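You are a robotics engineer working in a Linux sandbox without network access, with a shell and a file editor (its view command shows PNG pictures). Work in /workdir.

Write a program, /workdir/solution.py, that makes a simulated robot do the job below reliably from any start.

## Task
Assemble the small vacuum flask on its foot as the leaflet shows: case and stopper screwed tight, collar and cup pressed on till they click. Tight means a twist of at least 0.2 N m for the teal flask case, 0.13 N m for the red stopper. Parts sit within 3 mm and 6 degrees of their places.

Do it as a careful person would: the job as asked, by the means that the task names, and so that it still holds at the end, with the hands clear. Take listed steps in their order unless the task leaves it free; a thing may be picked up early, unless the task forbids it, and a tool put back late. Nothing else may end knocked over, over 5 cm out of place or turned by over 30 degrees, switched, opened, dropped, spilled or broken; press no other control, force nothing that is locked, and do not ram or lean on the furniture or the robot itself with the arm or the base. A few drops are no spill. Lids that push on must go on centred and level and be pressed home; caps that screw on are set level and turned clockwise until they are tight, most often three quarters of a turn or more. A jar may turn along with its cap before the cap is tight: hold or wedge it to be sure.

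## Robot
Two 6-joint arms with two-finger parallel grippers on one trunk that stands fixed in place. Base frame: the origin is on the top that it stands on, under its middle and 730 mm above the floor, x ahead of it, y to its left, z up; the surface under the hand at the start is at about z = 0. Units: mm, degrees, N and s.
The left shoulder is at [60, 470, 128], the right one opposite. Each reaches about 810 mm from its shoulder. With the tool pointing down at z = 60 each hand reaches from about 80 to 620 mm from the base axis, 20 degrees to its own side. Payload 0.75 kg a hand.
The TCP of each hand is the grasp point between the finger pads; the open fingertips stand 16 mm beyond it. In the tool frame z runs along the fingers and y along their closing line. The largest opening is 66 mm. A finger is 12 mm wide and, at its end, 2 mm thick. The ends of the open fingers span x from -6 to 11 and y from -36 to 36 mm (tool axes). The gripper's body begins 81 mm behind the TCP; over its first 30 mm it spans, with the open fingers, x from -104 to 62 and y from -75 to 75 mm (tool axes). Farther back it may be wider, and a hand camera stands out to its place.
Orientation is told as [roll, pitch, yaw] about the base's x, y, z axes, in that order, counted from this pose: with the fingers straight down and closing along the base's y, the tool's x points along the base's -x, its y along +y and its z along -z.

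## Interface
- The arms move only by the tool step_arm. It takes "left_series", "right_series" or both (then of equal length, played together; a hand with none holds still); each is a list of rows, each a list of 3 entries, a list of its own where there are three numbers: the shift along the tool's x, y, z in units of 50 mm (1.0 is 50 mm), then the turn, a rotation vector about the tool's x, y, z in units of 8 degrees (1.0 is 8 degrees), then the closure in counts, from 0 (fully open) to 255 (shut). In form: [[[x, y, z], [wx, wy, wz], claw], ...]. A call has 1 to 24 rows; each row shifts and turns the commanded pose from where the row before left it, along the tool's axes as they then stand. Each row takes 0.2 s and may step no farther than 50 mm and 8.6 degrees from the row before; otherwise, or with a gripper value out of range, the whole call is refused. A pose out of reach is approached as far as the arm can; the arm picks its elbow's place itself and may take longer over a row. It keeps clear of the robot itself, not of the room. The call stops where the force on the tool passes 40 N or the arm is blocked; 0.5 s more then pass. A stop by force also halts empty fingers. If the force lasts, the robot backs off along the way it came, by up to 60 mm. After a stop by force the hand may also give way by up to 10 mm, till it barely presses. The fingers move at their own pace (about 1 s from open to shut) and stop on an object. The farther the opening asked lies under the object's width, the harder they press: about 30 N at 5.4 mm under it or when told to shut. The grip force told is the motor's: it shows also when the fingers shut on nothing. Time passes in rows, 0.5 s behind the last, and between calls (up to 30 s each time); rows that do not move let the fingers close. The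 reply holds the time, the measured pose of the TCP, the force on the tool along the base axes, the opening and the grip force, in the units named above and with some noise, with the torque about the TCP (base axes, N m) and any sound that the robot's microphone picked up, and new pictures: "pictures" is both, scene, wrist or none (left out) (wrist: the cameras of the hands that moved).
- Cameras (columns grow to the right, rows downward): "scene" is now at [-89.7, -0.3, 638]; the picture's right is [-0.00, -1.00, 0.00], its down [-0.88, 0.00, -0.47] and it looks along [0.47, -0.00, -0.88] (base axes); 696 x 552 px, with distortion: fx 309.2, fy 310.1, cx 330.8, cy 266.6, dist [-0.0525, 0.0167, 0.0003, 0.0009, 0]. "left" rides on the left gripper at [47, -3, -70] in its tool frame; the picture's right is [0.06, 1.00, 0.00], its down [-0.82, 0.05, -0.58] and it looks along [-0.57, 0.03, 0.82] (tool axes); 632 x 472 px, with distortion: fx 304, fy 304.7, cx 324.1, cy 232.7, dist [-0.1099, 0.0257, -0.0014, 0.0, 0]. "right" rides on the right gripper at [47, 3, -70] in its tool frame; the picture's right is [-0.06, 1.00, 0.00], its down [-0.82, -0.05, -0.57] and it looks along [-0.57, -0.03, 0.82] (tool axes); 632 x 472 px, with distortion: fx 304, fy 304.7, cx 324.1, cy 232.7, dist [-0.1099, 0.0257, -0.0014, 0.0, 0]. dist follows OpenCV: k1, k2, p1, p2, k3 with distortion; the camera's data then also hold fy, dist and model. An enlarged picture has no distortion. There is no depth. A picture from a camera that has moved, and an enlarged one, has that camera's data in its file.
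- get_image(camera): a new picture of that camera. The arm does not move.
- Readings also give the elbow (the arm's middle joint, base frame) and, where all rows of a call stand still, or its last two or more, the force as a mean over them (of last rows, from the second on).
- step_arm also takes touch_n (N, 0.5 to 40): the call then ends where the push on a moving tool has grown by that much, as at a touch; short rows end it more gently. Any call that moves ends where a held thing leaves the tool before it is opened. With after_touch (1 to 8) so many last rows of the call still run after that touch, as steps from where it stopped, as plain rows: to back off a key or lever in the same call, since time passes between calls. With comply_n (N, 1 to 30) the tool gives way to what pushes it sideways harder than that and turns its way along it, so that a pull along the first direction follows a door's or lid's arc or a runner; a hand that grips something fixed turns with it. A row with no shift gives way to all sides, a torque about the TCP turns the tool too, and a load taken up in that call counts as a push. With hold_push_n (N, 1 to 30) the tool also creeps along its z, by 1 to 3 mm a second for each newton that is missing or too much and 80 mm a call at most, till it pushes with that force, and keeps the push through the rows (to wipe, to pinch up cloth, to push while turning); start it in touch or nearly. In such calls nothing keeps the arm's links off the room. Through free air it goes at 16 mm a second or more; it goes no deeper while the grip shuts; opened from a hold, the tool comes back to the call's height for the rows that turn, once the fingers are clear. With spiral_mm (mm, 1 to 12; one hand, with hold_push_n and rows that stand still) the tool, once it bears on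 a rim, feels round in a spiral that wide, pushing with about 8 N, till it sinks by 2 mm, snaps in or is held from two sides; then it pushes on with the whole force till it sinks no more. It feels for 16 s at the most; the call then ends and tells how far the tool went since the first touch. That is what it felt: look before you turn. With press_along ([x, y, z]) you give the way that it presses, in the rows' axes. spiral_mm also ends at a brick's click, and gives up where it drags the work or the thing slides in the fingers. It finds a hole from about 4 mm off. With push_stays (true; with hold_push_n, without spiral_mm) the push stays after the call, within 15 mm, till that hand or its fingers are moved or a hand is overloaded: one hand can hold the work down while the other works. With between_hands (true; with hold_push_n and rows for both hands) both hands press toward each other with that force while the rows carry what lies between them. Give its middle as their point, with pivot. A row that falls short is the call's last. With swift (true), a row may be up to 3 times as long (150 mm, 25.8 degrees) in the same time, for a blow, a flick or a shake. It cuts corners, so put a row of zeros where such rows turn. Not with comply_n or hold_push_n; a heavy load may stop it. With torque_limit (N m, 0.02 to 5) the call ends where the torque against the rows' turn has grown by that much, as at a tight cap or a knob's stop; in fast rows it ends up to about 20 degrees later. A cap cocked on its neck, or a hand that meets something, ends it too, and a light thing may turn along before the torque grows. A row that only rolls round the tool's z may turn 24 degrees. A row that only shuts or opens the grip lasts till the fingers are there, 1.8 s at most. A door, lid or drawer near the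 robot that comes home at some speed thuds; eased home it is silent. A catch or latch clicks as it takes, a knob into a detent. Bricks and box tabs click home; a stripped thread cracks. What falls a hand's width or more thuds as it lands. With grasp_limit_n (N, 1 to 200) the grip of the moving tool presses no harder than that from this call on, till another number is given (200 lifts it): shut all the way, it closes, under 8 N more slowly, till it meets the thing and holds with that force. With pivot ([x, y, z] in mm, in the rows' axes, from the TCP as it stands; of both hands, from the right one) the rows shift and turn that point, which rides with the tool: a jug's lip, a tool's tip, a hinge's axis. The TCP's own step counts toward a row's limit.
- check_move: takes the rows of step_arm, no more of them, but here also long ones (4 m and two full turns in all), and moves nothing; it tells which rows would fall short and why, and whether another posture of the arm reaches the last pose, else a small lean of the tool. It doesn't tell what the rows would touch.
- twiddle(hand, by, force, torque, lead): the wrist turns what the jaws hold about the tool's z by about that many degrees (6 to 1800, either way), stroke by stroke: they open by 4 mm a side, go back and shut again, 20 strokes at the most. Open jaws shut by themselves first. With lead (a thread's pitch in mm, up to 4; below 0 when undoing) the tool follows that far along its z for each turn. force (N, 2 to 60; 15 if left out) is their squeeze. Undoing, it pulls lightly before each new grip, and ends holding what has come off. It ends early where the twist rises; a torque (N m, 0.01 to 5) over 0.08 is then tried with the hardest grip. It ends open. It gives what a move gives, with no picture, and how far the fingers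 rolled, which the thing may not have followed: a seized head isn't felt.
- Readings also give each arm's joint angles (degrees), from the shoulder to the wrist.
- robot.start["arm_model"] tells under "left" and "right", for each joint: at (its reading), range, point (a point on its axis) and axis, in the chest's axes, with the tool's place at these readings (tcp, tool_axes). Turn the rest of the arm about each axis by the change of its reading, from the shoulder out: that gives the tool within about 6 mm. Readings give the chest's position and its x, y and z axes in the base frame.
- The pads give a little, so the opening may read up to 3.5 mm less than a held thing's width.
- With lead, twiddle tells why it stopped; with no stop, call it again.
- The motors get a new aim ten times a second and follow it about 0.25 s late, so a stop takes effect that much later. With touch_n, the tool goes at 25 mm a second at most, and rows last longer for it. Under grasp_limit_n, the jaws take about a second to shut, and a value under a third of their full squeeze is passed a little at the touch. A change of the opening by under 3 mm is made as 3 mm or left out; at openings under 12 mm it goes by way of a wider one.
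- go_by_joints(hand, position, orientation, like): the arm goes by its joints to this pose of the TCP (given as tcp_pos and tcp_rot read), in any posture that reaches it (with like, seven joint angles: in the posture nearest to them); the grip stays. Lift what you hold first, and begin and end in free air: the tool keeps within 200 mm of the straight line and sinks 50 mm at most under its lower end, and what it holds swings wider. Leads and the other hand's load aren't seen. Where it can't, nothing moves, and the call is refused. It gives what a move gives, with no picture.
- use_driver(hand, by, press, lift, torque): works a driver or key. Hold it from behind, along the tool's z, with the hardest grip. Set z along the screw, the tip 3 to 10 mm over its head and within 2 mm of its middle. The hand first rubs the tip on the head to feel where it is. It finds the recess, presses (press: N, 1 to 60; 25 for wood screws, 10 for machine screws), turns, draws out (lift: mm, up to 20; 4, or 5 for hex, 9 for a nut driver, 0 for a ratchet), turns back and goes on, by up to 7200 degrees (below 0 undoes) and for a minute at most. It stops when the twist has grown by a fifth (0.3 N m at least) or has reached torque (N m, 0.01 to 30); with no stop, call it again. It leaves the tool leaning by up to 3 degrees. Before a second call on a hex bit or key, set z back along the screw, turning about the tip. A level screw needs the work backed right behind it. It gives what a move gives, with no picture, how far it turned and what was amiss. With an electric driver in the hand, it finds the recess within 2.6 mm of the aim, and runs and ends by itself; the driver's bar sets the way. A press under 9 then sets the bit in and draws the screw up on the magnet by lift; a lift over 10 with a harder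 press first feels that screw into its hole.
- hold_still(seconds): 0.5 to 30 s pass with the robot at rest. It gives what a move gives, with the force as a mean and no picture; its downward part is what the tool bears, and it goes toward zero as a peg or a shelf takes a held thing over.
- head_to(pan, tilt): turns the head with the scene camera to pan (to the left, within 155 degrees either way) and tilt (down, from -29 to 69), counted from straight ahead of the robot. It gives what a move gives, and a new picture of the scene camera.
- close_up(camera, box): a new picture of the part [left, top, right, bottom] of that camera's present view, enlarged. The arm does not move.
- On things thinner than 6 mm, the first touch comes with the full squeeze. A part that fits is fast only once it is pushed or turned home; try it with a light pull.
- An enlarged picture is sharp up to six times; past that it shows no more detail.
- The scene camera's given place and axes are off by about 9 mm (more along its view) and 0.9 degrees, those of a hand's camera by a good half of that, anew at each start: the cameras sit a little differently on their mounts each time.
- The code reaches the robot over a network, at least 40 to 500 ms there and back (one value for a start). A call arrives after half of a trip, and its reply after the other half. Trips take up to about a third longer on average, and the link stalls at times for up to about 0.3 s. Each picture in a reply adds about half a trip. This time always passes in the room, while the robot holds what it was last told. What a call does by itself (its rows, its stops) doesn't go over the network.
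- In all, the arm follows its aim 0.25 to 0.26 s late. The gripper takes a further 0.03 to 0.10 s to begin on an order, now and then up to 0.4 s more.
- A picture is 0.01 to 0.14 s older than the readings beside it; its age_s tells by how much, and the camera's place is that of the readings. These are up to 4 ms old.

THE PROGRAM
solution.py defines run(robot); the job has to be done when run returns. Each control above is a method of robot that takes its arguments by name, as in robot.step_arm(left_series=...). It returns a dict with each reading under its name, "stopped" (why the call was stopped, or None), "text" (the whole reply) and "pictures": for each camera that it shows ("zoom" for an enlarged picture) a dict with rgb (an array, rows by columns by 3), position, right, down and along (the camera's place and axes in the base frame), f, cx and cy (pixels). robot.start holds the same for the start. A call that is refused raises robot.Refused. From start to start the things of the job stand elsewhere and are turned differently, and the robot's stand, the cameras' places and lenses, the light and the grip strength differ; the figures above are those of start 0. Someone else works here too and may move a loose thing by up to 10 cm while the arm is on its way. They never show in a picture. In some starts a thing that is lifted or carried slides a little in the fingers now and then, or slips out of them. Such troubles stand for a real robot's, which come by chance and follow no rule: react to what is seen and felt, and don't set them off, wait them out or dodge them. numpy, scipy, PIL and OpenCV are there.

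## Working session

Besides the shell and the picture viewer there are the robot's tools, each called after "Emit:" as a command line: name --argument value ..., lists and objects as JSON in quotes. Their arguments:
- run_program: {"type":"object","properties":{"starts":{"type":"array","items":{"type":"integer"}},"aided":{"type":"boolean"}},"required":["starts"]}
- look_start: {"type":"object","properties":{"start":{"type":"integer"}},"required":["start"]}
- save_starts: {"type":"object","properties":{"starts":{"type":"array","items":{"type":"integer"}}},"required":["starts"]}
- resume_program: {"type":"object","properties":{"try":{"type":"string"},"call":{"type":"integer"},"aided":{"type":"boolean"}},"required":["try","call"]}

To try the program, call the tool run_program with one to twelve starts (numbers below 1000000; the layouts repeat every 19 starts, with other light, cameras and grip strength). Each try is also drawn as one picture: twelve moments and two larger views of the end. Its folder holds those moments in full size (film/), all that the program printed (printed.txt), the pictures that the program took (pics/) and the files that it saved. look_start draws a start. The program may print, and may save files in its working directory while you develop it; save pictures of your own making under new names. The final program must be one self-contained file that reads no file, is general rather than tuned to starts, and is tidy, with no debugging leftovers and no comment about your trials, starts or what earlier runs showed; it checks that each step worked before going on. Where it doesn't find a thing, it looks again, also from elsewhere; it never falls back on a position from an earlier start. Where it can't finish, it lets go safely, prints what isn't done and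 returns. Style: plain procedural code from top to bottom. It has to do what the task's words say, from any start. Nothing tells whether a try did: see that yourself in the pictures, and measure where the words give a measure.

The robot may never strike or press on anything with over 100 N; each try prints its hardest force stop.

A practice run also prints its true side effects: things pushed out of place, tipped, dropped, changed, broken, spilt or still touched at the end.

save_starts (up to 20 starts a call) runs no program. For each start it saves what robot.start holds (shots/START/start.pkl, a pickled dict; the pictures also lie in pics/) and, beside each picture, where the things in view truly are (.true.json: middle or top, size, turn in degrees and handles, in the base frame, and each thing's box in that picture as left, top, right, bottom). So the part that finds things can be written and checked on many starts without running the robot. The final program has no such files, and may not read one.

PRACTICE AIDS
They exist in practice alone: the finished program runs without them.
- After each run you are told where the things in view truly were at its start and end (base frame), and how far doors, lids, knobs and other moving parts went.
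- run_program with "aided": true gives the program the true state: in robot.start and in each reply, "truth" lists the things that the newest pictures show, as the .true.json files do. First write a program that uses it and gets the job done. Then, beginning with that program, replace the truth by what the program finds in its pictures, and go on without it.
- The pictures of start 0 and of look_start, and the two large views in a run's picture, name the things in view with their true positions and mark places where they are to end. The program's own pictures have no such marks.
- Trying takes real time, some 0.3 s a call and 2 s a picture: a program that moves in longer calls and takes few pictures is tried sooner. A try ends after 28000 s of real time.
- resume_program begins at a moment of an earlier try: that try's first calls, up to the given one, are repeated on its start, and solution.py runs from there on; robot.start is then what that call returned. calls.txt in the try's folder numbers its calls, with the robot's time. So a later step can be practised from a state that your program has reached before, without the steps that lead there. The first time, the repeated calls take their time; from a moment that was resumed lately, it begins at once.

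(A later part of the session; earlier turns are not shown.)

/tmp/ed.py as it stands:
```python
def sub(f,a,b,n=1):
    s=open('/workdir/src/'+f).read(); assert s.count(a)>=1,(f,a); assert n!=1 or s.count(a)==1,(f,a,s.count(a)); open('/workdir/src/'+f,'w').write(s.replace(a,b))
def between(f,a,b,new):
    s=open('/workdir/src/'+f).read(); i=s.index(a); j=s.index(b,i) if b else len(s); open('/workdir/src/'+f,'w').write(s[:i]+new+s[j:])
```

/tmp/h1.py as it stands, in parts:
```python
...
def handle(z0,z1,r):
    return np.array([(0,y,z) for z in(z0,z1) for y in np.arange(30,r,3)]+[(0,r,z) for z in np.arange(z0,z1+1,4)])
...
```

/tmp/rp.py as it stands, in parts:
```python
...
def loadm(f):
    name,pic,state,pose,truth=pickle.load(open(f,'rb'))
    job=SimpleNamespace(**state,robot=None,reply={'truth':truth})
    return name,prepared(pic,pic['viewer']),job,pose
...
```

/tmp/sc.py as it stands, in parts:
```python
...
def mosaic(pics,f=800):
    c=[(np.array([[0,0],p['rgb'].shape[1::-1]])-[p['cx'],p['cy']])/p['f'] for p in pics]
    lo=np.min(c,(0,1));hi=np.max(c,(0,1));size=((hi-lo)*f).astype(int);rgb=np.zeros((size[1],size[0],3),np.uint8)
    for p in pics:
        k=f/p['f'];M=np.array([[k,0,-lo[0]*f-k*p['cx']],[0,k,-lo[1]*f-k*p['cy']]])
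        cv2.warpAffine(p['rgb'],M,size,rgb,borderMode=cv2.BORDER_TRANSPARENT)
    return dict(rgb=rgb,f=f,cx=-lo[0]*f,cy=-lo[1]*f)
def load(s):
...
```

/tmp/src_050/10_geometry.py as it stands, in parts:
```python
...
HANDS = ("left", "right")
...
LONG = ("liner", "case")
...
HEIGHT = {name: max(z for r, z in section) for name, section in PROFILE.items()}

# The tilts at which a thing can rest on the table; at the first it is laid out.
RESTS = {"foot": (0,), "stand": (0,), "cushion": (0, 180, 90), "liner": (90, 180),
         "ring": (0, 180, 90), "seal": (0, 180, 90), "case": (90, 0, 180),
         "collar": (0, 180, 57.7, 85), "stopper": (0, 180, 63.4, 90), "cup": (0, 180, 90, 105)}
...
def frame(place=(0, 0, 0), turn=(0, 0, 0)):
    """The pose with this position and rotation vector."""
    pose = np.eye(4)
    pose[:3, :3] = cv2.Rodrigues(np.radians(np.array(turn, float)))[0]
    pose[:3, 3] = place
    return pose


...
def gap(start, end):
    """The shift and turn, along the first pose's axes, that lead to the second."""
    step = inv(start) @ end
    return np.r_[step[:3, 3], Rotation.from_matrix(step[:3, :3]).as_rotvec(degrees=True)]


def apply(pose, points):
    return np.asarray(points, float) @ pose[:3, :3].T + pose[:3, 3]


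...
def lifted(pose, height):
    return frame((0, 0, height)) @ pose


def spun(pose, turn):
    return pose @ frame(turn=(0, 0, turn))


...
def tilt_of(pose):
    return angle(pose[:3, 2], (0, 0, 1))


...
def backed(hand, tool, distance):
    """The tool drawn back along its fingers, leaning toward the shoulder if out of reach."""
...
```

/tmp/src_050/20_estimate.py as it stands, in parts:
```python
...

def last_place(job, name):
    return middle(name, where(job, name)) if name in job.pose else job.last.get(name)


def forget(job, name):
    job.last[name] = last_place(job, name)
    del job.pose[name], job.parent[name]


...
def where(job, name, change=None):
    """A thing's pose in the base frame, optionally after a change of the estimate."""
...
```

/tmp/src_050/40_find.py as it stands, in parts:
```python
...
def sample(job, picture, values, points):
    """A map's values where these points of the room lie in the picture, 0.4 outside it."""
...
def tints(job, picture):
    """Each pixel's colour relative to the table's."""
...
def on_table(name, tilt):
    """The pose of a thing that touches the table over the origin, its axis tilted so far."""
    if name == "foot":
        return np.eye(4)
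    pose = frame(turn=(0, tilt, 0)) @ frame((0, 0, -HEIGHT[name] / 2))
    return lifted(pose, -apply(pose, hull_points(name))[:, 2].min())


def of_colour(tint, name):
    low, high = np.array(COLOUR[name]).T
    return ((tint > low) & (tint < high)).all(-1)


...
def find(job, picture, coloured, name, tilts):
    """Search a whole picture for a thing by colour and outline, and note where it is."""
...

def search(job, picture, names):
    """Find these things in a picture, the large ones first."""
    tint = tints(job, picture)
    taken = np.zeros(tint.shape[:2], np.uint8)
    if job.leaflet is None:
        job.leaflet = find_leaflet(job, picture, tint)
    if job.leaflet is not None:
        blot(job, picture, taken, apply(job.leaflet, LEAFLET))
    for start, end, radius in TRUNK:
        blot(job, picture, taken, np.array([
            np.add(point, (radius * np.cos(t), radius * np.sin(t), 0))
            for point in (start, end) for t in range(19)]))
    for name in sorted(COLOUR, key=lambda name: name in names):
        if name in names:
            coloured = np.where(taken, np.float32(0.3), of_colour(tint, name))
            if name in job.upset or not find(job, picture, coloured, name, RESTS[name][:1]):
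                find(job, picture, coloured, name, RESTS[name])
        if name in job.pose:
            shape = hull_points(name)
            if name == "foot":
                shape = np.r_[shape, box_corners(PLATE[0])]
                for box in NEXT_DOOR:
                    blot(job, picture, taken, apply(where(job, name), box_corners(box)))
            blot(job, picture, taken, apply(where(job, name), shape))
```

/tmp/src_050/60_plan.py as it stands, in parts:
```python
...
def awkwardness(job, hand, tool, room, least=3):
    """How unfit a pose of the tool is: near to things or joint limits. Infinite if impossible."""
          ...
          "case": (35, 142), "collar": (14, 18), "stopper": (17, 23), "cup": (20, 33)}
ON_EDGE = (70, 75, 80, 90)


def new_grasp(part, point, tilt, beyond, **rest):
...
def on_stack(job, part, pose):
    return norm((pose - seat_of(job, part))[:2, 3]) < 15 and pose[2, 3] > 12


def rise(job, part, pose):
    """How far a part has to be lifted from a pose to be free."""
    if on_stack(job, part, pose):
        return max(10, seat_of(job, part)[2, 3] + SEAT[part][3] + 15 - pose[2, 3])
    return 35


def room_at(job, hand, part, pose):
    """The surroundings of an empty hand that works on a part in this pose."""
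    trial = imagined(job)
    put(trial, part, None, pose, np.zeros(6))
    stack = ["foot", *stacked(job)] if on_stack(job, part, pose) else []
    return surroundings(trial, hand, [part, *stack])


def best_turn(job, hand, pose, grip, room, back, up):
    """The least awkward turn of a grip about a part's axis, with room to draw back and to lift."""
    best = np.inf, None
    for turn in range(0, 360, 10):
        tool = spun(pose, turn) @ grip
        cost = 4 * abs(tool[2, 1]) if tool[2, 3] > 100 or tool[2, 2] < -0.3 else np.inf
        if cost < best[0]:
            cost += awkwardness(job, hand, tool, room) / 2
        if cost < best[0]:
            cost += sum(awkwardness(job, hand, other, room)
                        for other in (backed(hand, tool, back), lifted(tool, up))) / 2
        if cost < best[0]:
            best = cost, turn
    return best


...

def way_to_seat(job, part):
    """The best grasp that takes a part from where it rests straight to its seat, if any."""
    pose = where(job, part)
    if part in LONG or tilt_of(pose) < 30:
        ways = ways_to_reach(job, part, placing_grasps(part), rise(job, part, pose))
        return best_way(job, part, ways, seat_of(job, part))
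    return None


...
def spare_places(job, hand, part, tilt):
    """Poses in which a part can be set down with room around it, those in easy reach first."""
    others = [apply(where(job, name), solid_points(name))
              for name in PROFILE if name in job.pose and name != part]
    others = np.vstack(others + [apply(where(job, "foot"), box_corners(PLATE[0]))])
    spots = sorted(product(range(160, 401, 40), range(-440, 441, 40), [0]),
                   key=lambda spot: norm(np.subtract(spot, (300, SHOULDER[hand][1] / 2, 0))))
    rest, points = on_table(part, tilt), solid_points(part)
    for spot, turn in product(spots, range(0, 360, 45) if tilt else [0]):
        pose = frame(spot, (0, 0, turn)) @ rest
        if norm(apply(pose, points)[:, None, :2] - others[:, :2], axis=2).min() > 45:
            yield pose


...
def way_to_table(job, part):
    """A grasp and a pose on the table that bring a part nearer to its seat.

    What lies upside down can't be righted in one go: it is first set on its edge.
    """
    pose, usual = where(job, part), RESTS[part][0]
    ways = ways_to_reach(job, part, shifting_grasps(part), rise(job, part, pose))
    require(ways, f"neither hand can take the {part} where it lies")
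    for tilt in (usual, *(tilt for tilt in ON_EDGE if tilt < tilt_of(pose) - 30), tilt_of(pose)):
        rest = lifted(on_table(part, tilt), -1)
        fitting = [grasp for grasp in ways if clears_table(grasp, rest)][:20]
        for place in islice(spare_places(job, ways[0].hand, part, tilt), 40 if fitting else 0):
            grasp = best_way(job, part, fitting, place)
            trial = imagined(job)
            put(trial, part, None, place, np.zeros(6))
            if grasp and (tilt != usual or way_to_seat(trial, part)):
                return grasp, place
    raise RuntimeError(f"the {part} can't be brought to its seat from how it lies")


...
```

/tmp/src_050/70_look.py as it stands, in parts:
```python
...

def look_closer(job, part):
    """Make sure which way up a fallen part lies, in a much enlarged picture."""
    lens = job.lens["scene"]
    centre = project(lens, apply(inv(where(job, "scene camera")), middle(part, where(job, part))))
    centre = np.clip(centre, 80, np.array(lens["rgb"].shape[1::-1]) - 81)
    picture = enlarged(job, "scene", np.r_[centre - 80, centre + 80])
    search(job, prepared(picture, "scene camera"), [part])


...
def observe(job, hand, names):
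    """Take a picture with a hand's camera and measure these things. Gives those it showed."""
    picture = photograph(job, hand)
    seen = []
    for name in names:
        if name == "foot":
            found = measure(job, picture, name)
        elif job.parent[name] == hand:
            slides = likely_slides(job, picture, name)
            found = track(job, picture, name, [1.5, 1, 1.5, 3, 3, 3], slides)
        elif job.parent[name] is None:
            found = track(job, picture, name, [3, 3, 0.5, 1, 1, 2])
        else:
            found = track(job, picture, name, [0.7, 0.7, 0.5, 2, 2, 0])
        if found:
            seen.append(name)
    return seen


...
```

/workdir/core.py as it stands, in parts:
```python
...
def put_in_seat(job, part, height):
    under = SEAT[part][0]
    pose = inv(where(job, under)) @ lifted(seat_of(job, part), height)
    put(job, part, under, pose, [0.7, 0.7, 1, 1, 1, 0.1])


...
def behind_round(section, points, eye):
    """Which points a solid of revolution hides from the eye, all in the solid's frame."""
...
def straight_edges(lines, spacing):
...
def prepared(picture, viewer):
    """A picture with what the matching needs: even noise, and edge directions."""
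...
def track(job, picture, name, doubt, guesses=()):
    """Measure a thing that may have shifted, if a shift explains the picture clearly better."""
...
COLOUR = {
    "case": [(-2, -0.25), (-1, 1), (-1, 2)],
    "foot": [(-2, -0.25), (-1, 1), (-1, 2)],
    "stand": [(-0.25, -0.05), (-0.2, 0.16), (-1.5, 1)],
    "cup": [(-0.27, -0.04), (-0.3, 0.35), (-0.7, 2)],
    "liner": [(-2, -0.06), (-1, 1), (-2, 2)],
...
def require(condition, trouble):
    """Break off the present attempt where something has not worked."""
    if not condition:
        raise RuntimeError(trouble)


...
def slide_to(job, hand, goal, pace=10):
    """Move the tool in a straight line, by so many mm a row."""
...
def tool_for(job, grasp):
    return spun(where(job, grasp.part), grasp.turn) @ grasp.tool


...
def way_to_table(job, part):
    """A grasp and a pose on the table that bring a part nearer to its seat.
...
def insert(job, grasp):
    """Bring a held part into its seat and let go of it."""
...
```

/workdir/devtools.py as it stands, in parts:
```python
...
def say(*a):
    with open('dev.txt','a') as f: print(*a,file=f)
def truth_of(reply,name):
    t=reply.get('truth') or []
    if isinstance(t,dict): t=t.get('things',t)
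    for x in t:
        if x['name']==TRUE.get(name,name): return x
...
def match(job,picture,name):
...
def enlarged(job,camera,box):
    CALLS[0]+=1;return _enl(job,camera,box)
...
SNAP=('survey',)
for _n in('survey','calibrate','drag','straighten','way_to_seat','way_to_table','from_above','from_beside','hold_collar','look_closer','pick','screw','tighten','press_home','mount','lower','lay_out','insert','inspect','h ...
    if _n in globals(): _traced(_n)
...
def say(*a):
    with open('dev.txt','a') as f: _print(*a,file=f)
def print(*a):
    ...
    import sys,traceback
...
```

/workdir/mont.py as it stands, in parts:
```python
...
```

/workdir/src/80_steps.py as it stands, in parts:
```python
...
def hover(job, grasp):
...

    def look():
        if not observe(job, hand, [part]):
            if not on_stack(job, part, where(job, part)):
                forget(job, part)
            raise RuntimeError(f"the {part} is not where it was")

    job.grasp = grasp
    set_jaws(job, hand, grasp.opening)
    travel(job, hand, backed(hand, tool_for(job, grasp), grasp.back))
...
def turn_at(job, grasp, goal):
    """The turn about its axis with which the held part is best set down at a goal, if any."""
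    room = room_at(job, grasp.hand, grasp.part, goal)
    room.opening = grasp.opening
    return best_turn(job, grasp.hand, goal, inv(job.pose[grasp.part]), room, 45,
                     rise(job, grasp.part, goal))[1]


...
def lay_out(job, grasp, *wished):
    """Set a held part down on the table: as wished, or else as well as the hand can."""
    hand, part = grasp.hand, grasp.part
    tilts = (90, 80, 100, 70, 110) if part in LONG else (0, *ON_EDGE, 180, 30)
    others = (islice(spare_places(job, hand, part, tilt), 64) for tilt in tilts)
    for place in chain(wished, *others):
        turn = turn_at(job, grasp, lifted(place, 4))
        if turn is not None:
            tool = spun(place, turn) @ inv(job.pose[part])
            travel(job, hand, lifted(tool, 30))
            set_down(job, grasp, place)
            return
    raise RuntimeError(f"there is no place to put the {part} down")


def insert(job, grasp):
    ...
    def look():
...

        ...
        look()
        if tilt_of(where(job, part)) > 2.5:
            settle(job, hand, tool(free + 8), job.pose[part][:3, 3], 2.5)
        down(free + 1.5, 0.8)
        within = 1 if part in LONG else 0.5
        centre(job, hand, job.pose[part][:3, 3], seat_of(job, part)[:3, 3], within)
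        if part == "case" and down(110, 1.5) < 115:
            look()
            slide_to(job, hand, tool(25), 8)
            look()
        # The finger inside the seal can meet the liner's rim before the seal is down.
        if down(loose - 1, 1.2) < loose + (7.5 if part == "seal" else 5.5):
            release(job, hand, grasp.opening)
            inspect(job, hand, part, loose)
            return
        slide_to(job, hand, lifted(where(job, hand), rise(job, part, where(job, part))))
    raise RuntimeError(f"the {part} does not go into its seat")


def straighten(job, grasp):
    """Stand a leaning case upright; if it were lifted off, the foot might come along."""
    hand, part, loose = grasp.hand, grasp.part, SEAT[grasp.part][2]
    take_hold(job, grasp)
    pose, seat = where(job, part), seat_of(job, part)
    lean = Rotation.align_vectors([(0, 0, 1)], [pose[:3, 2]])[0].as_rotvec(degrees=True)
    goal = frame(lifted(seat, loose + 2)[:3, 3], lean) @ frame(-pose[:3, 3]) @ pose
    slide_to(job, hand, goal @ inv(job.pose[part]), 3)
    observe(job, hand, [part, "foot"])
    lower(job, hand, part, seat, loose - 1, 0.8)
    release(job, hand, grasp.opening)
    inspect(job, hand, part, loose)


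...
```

```bash
cd /workdir; python3 - <<'E'
exec(open('/tmp/ed.py').read())
sub('10_geometry.py','''# The tilts at which a thing can rest''','''# The middle line of the case's handle. It is set down pointing to the left, less the little
# that the three turns of the thread fall short. When the case lies, the handle props it.
HANDLE = np.array([(r * np.cos(np.radians(87)), r * np.sin(np.radians(87)), z) for r, z in
                   ((30, 52), (44, 52.5), (48.7, 60), (48.7, 121.5), (44, 129), (30, 129.6))])
PROPPED = -148

# The tilts at which a thing can rest''')
sub('20_estimate.py','''def last_place(job, name):''','''def spin(job, name, turn):
    """Believe that a thing is turned so much farther about its axis."""
    slot, back = job.slot[name], np.kron(np.eye(2), frame(turn=(0, 0, -turn))[:3, :3])
    job.pose[name] = spun(job.pose[name], turn)
    job.cover[slot] = back @ job.cover[slot]
    job.cover[:, slot] = job.cover[:, slot] @ back.T


def last_place(job, name):''')
sub('40_find.py','''    pose = frame(turn=(0, tilt, 0)) @ frame((0, 0, -HEIGHT[name] / 2))
''','''    pose = frame(turn=(0, tilt, 0)) @ frame((0, 0, -HEIGHT[name] / 2))
    if name == "case":
        pose = spun(pose, PROPPED)
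''')
sub('40_find.py','''def search(job, picture, names):''','''def find_handle(job, picture, span=180):
    """Turn the case about its axis till its handle covers what is teal beside its body."""
    pose, teal = match(job, picture, "case").pose, of_colour(tints(job, picture), "case")
    eye = (inv(pose) @ where(job, picture["viewer"]))[:3, 3]
    line, _ = straight_edges(zip(HANDLE, HANDLE[1:]), 2)
    tube = (line[:, None] + 3.2 * np.r_[np.eye(3), -np.eye(3)]).reshape(-1, 3)
    best = 30, 0
    for turn in np.arange(-span, span, 0.5):
        points = apply(frame(turn=(0, 0, turn)), tube)
        beside = ~behind_round([(0, 0), (32, 0), (32, 150), (24, 177), (0, 177)],
                               2 * points - eye, eye)
        score = (sample(job, picture, teal, apply(pose, points)) - 0.5) @ beside
        best = max(best, (score, turn))
    spin(job, "case", best[1])


def search(job, picture, names):''')
sub('40_find.py','''                find(job, picture, coloured, name, RESTS[name])
''','''                find(job, picture, coloured, name, RESTS[name])
            if name == "case" and name in job.pose:
                find_handle(job, picture)
''')
between('60_plan.py','def best_turn(','def way_to_seat(','''def free_turns(part):
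    """The turns about its axis that make no odds to a part; the case has its handle."""
    return TURNS[:1] if part == "case" else TURNS


def best_turn(job, hand, pose, turns, grip, room, back, up):
    """The least awkward turn of a grip about a part's axis, with room to draw back and to lift."""
    best = np.inf, None
    for turn in turns:
        tool = spun(pose, turn) @ grip
        cost = 4 * abs(tool[2, 1]) if tool[2, 3] > 100 or tool[2, 2] < -0.3 else np.inf
        if cost < best[0]:
            cost += awkwardness(job, hand, tool, room) / 2
        if cost < best[0]:
            cost += sum(awkwardness(job, hand, other, room)
                        for other in (backed(hand, tool, back), lifted(tool, up))) / 2
        if cost < best[0]:
            best = cost, turn
    return best


def ways_to_reach(job, part, grasps, up, hands=HANDS):
    """Those of the grasps that reach a part where it rests, with hand and turn; the best first."""
    pose, ways = where(job, part), []
    rooms = {hand: room_at(job, hand, part, pose) for hand in hands}
    for grasp, hand, turns in product(grasps, hands, TURNS.reshape(-1, len(free_turns(part)))):
        rooms[hand].opening = grasp.opening
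        cost, turn = best_turn(job, hand, pose, turns, grasp.tool, rooms[hand], grasp.back, up)
        if turn is not None:
            failures = [other for other in job.failed if other and other.part == part
                        and other.hand == hand and abs(other.tilt - grasp.tilt) < 15]
            cost += 0.3 * len(failures) ** 2
            ways.append(SimpleNamespace(**dict(vars(grasp), hand=hand, turn=turn,
                                               cost=grasp.cost + cost)))
    return sorted(ways, key=lambda grasp: grasp.cost)


def best_way(job, part, ways, goal):
    """The one of these grasps by which a part is best set down at the goal, if any."""
    rooms = {hand: room_at(job, hand, part, goal) for hand in HANDS}
    best, up = (np.inf, None), rise(job, part, goal)
    for grasp in ways:
        if grasp.cost < best[0]:
            rooms[grasp.hand].opening = grasp.opening
            cost, _ = best_turn(job, grasp.hand, goal, grasp.turn + free_turns(part), grasp.tool,
                                rooms[grasp.hand], 45, up)
            if grasp.cost + cost < best[0]:
                best = grasp.cost + cost, grasp
    return best[1]


''')
sub('60_plan.py','''ON_EDGE = (70, 75, 80, 90)
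''','''ON_EDGE = (70, 75, 80, 90)
TURNS = np.arange(0, 360, 10)
''')
sub('60_plan.py','''range(0, 360, 45) if tilt else [0]):''','''range(0, 360, 45) if tilt or part == "case" else [0]):''')
sub('60_plan.py','''    pose, usual = where(job, part), RESTS[part][0]
''','''    pose, usual = where(job, part), RESTS[part][:2 if part == "case" else 1]
''')
sub('60_plan.py','''    for tilt in (usual, *(tilt''','''    for tilt in (*usual, *(tilt''')
sub('60_plan.py','''(tilt != usual or way_to_seat''','''(tilt not in usual or way_to_seat''')
sub('70_look.py','''def look_closer(job, part):
    """Make sure which way up a fallen part lies, in a much enlarged picture."""
''','''def look_closer(job, part):
    """A much enlarged picture of a part, from the head."""
''')
sub('70_look.py','''    picture = enlarged(job, "scene", np.r_[centre - 80, centre + 80])
    search(job, prepared(picture, "scene camera"), [part])
''','''    return prepared(enlarged(job, "scene", np.r_[centre - 80, centre + 80]), "scene camera")
''')
sub('70_look.py','''            look_closer(job, part)
''','''            search(job, look_closer(job, part), [part])
''')
sub('70_look.py','''            found = track(job, picture, name, [3, 3, 0.5, 1, 1, 2])
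''','''            found = track(job, picture, name, [3, 3, 0.5, 1, 1, 2])
            if found and name == "case":
                find_handle(job, picture)
''')
sub('80_steps.py','''    def look():
        if not observe(job, hand, [part]):
            if not on_stack(job, part, where(job, part)):
                forget(job, part)
            raise RuntimeError(f"the {part} is not where it was")
''','''    def look():
        before = where(job, part)
        if not observe(job, hand, [part]):
            if not on_stack(job, part, before):
                forget(job, part)
            raise RuntimeError(f"the {part} is not where it was")
        require(abs(gap(before, where(job, part))[5]) < 15, f"the {part} is turned otherwise")
''')
sub('80_steps.py','''    return best_turn(job, grasp.hand, goal, inv(job.pose[grasp.part]), room, 45,
                     rise(job, grasp.part, goal))[1]''','''    return best_turn(job, grasp.hand, goal, free_turns(grasp.part), inv(job.pose[grasp.part]),
                     room, 45, rise(job, grasp.part, goal))[1]''')
sub('80_steps.py','''    tilts = (90, 80, 100, 70, 110) if part in LONG else (0, *ON_EDGE, 180, 30)
''','''    tilts = {"liner": (90, 80, 100, 70, 110),
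             "case": (90, 0, 80, 100, 70, 110)}.get(part, (0, *ON_EDGE, 180, 30))
''')
sub('80_steps.py','''            slide_to(job, hand, tool(25), 8)
            look()
''','''            slide_to(job, hand, tool(35), 8)
            find_handle(job, look_closer(job, part), 12)
            slide_to(job, hand, tool(25), 4)
            look()
''')
sub('80_steps.py','''@ frame(-pose[:3, 3]) @ pose
''','''@ frame(-pose[:3, 3]) @ pose
''')
E
sed -i "s/'look_closer',//" devtools.py
cat >> devtools.py <<'E'
_spin=spin
def spin(job,name,turn):
    _spin(job,name,turn);x=where(job,name)[:3,:3]@HANDLE[2]*[1,1,0] if tilt_of(where(job,name))<20 else [0,0]
    say('   SPIN',turn,'handle heading',np.degrees(np.arctan2(x[1],x[0])).round(1))
E
./build.sh devtools.py
cat > /tmp/h5.py <<'E'
exec(open('/tmp/rp.py').read())
import time
log=[];core.spin=lambda job,n,t:log.append(t)
def test(f,lying):
    name,pic,job,pose=loadm(f)
    if lying: core_pose=spun(job.pose['case'],PROPPED);spin(job,'case',PROPPED)
    else:
        t=truth_of(job.reply,'case')
        if not t or t['tilt']>1 or t['centre'][2]>120 or job.parent['case']!='foot': return
        x=where(job,'case')[:3,0];spin(job,'case',t['yaw']+180-87-np.degrees(np.arctan2(x[1],x[0])))
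    spin(job,'case',20);t=time.time();core.find_handle(job,pic);return log[-1]+20 if log[-1] else None
print([test(f,False) for f in('runs/051_start63/h_a.pkl','runs/051_start63/h_b0.pkl')])
print([[test(f,True) for f in sorted(glob.glob(d+'/m*_case.pkl'))[:2]] for d in sorted(glob.glob('runs/050_*')+glob.glob('runs/04[26]_*'))])
for d in sorted(glob.glob('runs/036_*')): print([test(f,False) for f in sorted(glob.glob(d+'/m*_case.pkl'))[8:20]])
E
time python3 /tmp/h5.py 2>&1 | sed 's/np.float64(\([-0-9.]*\))/\1/g'
```

```text
[1.0, 0.5]
[[-2.0, -2.0], [-1.5, -2.0], [], [-1.0, -1.0], [None, None], [-2.5, 0.0], [-0.5, -0.5], [-2.5, -1.5], [-1.0, -2.5], [-1.0, -1.0], [-1.5, -1.0], [-3.0, -3.0], [-1.0, -1.5], [-2.0, -2.0], [-1.5, -2.0], [-8.0, -8.0], [-1.5, -1.5], [-2.0, -1.5]]
[-1.0, 1.5, 1.5, None, None, None, 0.5, 2.0, None, -0.5, None, None]
[0.0, 2.0, 1.5, None, None, 0.5, -0.5, -1.0, None, None, None, None]
[None, None, None, None, None, None, -0.5, None, None, 2.0, 0.5, None]
[-1.0, 0.5, -0.5, 1.0, -0.5, 1.0, 1.0, -0.5, None, 1.0, None, -2.0]
[-1.5, 1.0, 0.5, None, None, 1.0, 1.0, 1.5, None, None, None, None]
[None, -0.5, 0.0, 0.5, 0.0, 0.0, -1.5, -0.5, None, 0.0, None, None]
[-1.0, None, None, 1.5, -0.5, None, None, None, None, None, None, None]
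[None, None, None, None, 1.5, 1.0, 1.0, 1.5, 0.5, 0.5, -1.0, -1.0]
real	0m46.671s
user	0m46.104s
sys	0m0.678s
```

```bash
cd /workdir; python3 - <<'E'
exec(open('/tmp/ed.py').read())
sub('40_find.py','''    best = 30, 0
''','''    best = 12, 0
''')
sub('40_find.py','''(sample(job, picture, teal, apply(pose, points)) - 0.5) @ beside''','''(sample(job, picture, teal, apply(pose, points)) - 0.72) @ beside''')
sub('40_find.py','''3.2 * np.r_[np.eye(3)''','''3.4 * np.r_[np.eye(3)''')
E
./build.sh devtools.py; ls -d runs/04[26]_* runs/050_* | head -6; time python3 /tmp/h5.py 2>&1 | sed 's/np.float64(\([-0-9.]*\))/\1/g'; for d in runs/04[26]_*; do grep -m2 " case share" $d/dev.txt | cut -c1-70 | tr '\n' ' '; echo $d; done
```

```text
runs/042_start38
runs/042_start39
runs/042_start40
runs/042_start41
runs/042_start42
runs/042_start49
[0.5, 0.5]
[[-0.5, -1.0], [-1.0, -1.5], [], [-1.0, -1.0], [None, None], [-2.0, 0.0], [0.5, -1.0], [-1.0, -1.5], [-1.0, -2.5], [0.0, -1.0], [-0.5, -0.5], [-3.0, -3.0], [-1.5, -1.5], [-2.0, -1.5], [-1.0, -1.5], [-8.0, -7.0], [-1.5, -0.5], [0.0, -1.5]]
[-0.5, 1.5, 2.5, None, None, 1.5, 0.5, 2.0, None, None, None, None]
[0.0, 1.5, 1.5, None, None, 0.0, -0.5, 0.0, None, None, None, None]
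[None, None, None, None, None, None, -0.5, None, None, 1.5, 0.0, None]
[-1.0, 0.5, 1.0, 0.5, -0.5, 1.0, 0.5, 0.5, None, None, None, None]
[-0.5, 0.5, 0.0, None, None, 1.0, 0.5, 1.0, None, None, None, None]
[None, -0.5, -0.5, 0.5, -0.5, 0.0, -1.0, -0.5, None, None, None, None]
[-1.0, None, None, 1.0, 0.0, None, None, None, None, None, None, None]
[None, None, None, None, 1.0, 0.5, 0.5, 1.5, 0.5, 0.5, -0.5, -0.5]
    073@317 right case share 0.88 n 505 surprise 2.6 step [-1.51 -2.14     074@319 right case share 0.91 n 503 surprise 1.6 step [-0.69 -0.1  runs/042_start38
    078@263 right case share 0.76 n 482 surprise 2.2 step [-1.34  1.34     079@265 right case share 0.77 n 481 surprise 1.4 step [-0.9  -0.05 runs/042_start39
runs/042_start40
    065@226 right case share 0.82 n 507 surprise 1.6 step [ 0.65 -0.12     066@228 right case share 0.87 n 504 surprise 0.9 step [ 0.01 -0.06 runs/042_start41
    073@259 right case share 0.79 n 484 surprise 0.9 step [ 0.23  1.02     074@261 right case share 0.80 n 486 surprise 0.8 step [-0.2   0.1  runs/042_start42
    065@219 right case share 0.82 n 502 surprise 3.6 step [-2.19  5.96     066@221 right case share 0.87 n 500 surprise 1.8 step [-1.05 -0.18 runs/042_start49
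    065@210 right case share 0.81 n 506 surprise 2.0 step [ 0.89 -1.28     066@212 right case share 0.83 n 501 surprise 0.8 step [ 0.19 -0.08 runs/046_start43
    065@202 right case share 0.82 n 500 surprise 2.6 step [-2.06  1.46     066@206 right case share 0.85 n 496 surprise 2.1 step [-0.96  0.06 runs/046_start44
    065@205 right case share 0.77 n 492 surprise 1.3 step [-1.02  0.93     066@207 right case share 0.75 n 488 surprise 1.5 step [-0.62 -0.08 runs/046_start45
    065@218 left  case share 0.82 n 502 surprise 2.3 step [-1.65 -0.49     066@220 left  case share 0.83 n 501 surprise 2.2 step [-0.79 -0.01 runs/046_start46
    065@233 right case share 0.86 n 507 surprise 2.5 step [-1.47 -2.53     066@235 right case share 0.88 n 503 surprise 1.7 step [-0.63 -0.1  runs/046_start57
    071@249 right case share 0.84 n 506 surprise 2.8 step [-1.82  1.48     072@252 right case share 0.81 n 502 surprise 1.4 step [-0.56 -0.02 runs/046_start59
real	0m46.543s
user	0m46.109s
sys	0m0.678s
```

```bash
cd /workdir; python3 mont.py /tmp/m.jpg 2 0.6 runs/042_start42/m07[34]_case.jpg; cat > /tmp/h6.py <<'E'
import sys; sys.path.insert(0,'/tmp')
from sc import *
import time,core
_s=core.spin;log=[]
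def s2(job,n,t): log.append(t);_s(job,n,t)
core.spin=s2
for s in range(19,38):
    job,pics,T=load(s);pic=prepared(mosaic(pics[1:],750),'scene camera');log.clear()
    search(job,pic,list(COLOUR));t=time.time()
    for n in('cushion','liner','ring','seal'): put_in_seat(job,n,0);job.done.append(n)
    g=way_to_seat(job,'case');r=g and (g.hand,g.tilt,g.width,int(g.turn),round(float(g.cost),1),round(abs(tool_for(job,g)[2,1]),2))
    if not g:
        g,place=way_to_table(job,'case');r=('table',g.hand,g.tilt,int(g.turn),g.tool[:3,3],round(g.cost,1),place[:3,3],place[:3,2])
    print(s-19,log,r,round(time.time()-t,1),flush=True)
E
python3 /tmp/h6.py 2>&1 | sed 's/np.float64(\([-0-9.]*\))/\1/g'
```

```text
0 [8.0] ('right', -70, 59, 320, 0.5, 0.0) 1.2
1 [0] ('right', -80, 59, 330, 1.3, 0.03) 1.2
2 [0] ('right', -70, 59, 330, 1.1, 0.03) 1.0
3 [0] ('right', -80, 59, 320, 1.6, 0.14) 1.1
4 [1.0] ('right', -90, 59, 310, 3.0, 0.29) 0.4
5 [0] ('right', -70, 59, 320, 2.0, 0.14) 1.1
6 [0] ('right', -90, 59, 320, 1.6, 0.14) 1.1
7 [-1.0] ('right', -80, 59, 320, 2.8, 0.16) 0.7
8 [0] ('table', 'right', 110, 150, array([-11.47,   0.  ,  34.34]), 1.2, array([ 400. , -408. ,   29.1]), array([0., 1., 0.])) 6.1
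9 [0] ('right', -70, 59, 320, 1.7, 0.14) 1.1
10 [0] ('right', -70, 59, 330, 1.4, 0.03) 1.2
11 [0] ('right', -90, 59, 320, 1.7, 0.14) 1.2
12 [-0.5] ('right', -70, 59, 330, 0.7, 0.03) 1.2
13 [-1.0] ('right', -70, 59, 320, 1.5, 0.16) 1.0
14 [0] ('right', -100, 59, 320, 2.0, 0.14) 1.0
15 [2.0] ('right', -90, 59, 320, 1.3, 0.1) 1.1
16 [0] ('right', -100, 59, 320, 3.0, 0.14) 0.6
17 [14.0] ('right', -70, 59, 310, 0.8, 0.07) 1.2
18 [-2.0] ('right', -90, 59, 320, 2.0, 0.17) 0.7
```

View /tmp/m.jpg

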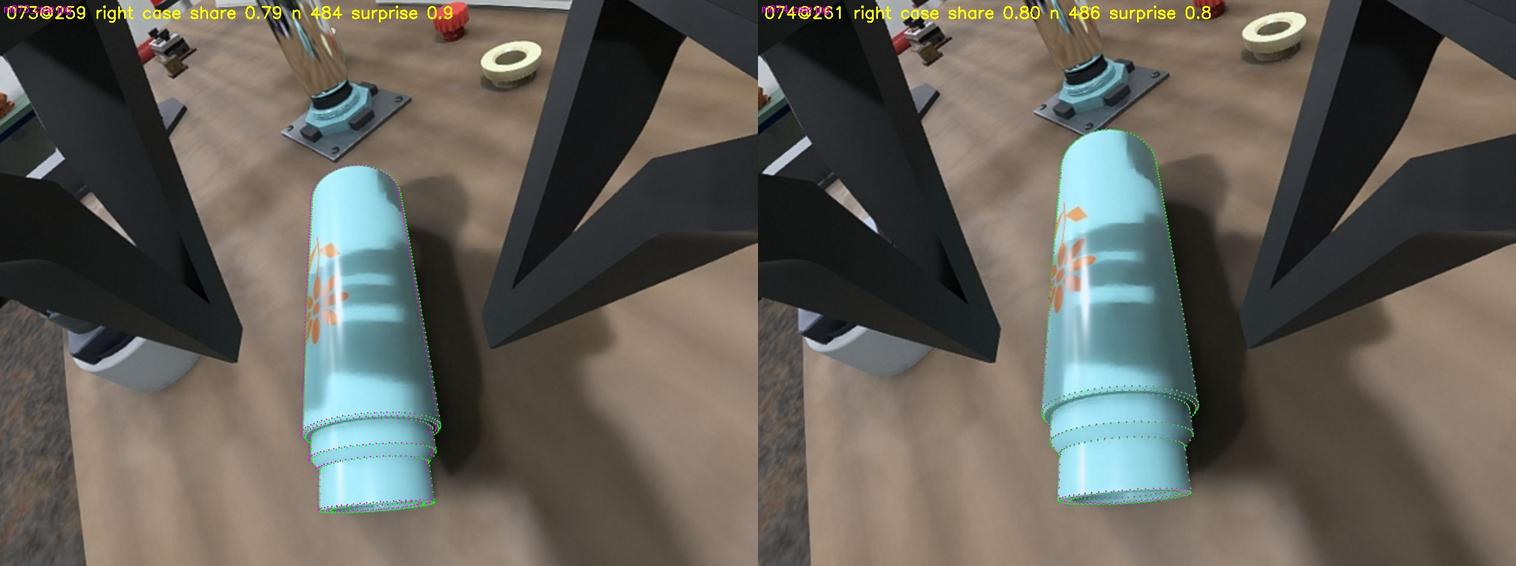

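```bash
cd /workdir; python3 - <<'E'
exec(open('/tmp/ed.py').read())
sub('40_find.py','''    best = 12, 0
''','''    best = 5, 0
''')
sub('40_find.py','''        best = max(best, (score, turn))''','''        best = max(best, (score - min(1.5 * abs(turn), 15), turn))''')
E
./build.sh devtools.py; sed -i 's/^    for n in(.cushion.*$/    print(s-19,log,end="; ");continue/' /tmp/h6.py; python3 /tmp/h6.py 2>&1 | sed 's/np.float64(\([-0-9.]*\))/\1/g'; echo; sed -i "s/spin(job,'case',20);t=time.time();core.find_handle(job,pic);return log\[-1\]+20 if/spin(job,'case',4);t=time.time();core.find_handle(job,pic);return log[-1]+4 if/" /tmp/h5.py;  python3 /tmp/h5.py 2>&1 | sed 's/np.float64(\([-0-9.]*\))/\1/g'
```

```text
0 [0.0]; 1 [0]; 2 [0]; 3 [0]; 4 [0.0]; 5 [0]; 6 [0]; 7 [0.0]; 8 [0]; 9 [0]; 10 [0]; 11 [0]; 12 [0.0]; 13 [0.0]; 14 [0]; 15 [0.0]; 16 [0]; 17 [0.0]; 18 [-2.0]; 
[1.0, 0.5]
[[0.0, -0.5], [-1.0, -1.0], [], [1.0, 1.0], [None, None], [1.0, 0.5], [0.5, 0.5], [1.5, -0.5], [-1.0, -0.5], [0.0, -0.5], [-0.5, 1.0], [-3.0, -3.0], [-1.5, -1.5], [1.0, -0.5], [-1.0, 0.0], [-8.0, -7.0], [0.5, -0.5], [0.0, 0.5]]
[-0.5, 1.5, 2.5, None, None, 1.5, 0.5, 2.0, None, None, None, None]
[0.0, 1.5, 1.5, None, None, 0.0, -0.5, 1.5, None, None, None, None]
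[None, None, None, None, None, None, -0.5, None, None, 1.5, 0.0, None]
[0.0, 0.5, 1.0, 1.0, 0.0, 1.0, 0.5, 0.5, None, None, None, None]
[2.0, 0.5, 0.0, None, None, 1.0, 0.5, 1.0, None, None, None, None]
[None, 0.0, 0.0, 0.5, -0.5, 0.0, -1.0, -0.5, None, None, None, None]
[-1.0, None, None, 1.0, 0.0, None, None, None, None, None, None, None]
[None, None, None, None, 1.0, 0.5, 0.5, 1.5, 0.5, 0.5, -0.5, 0.0]
```

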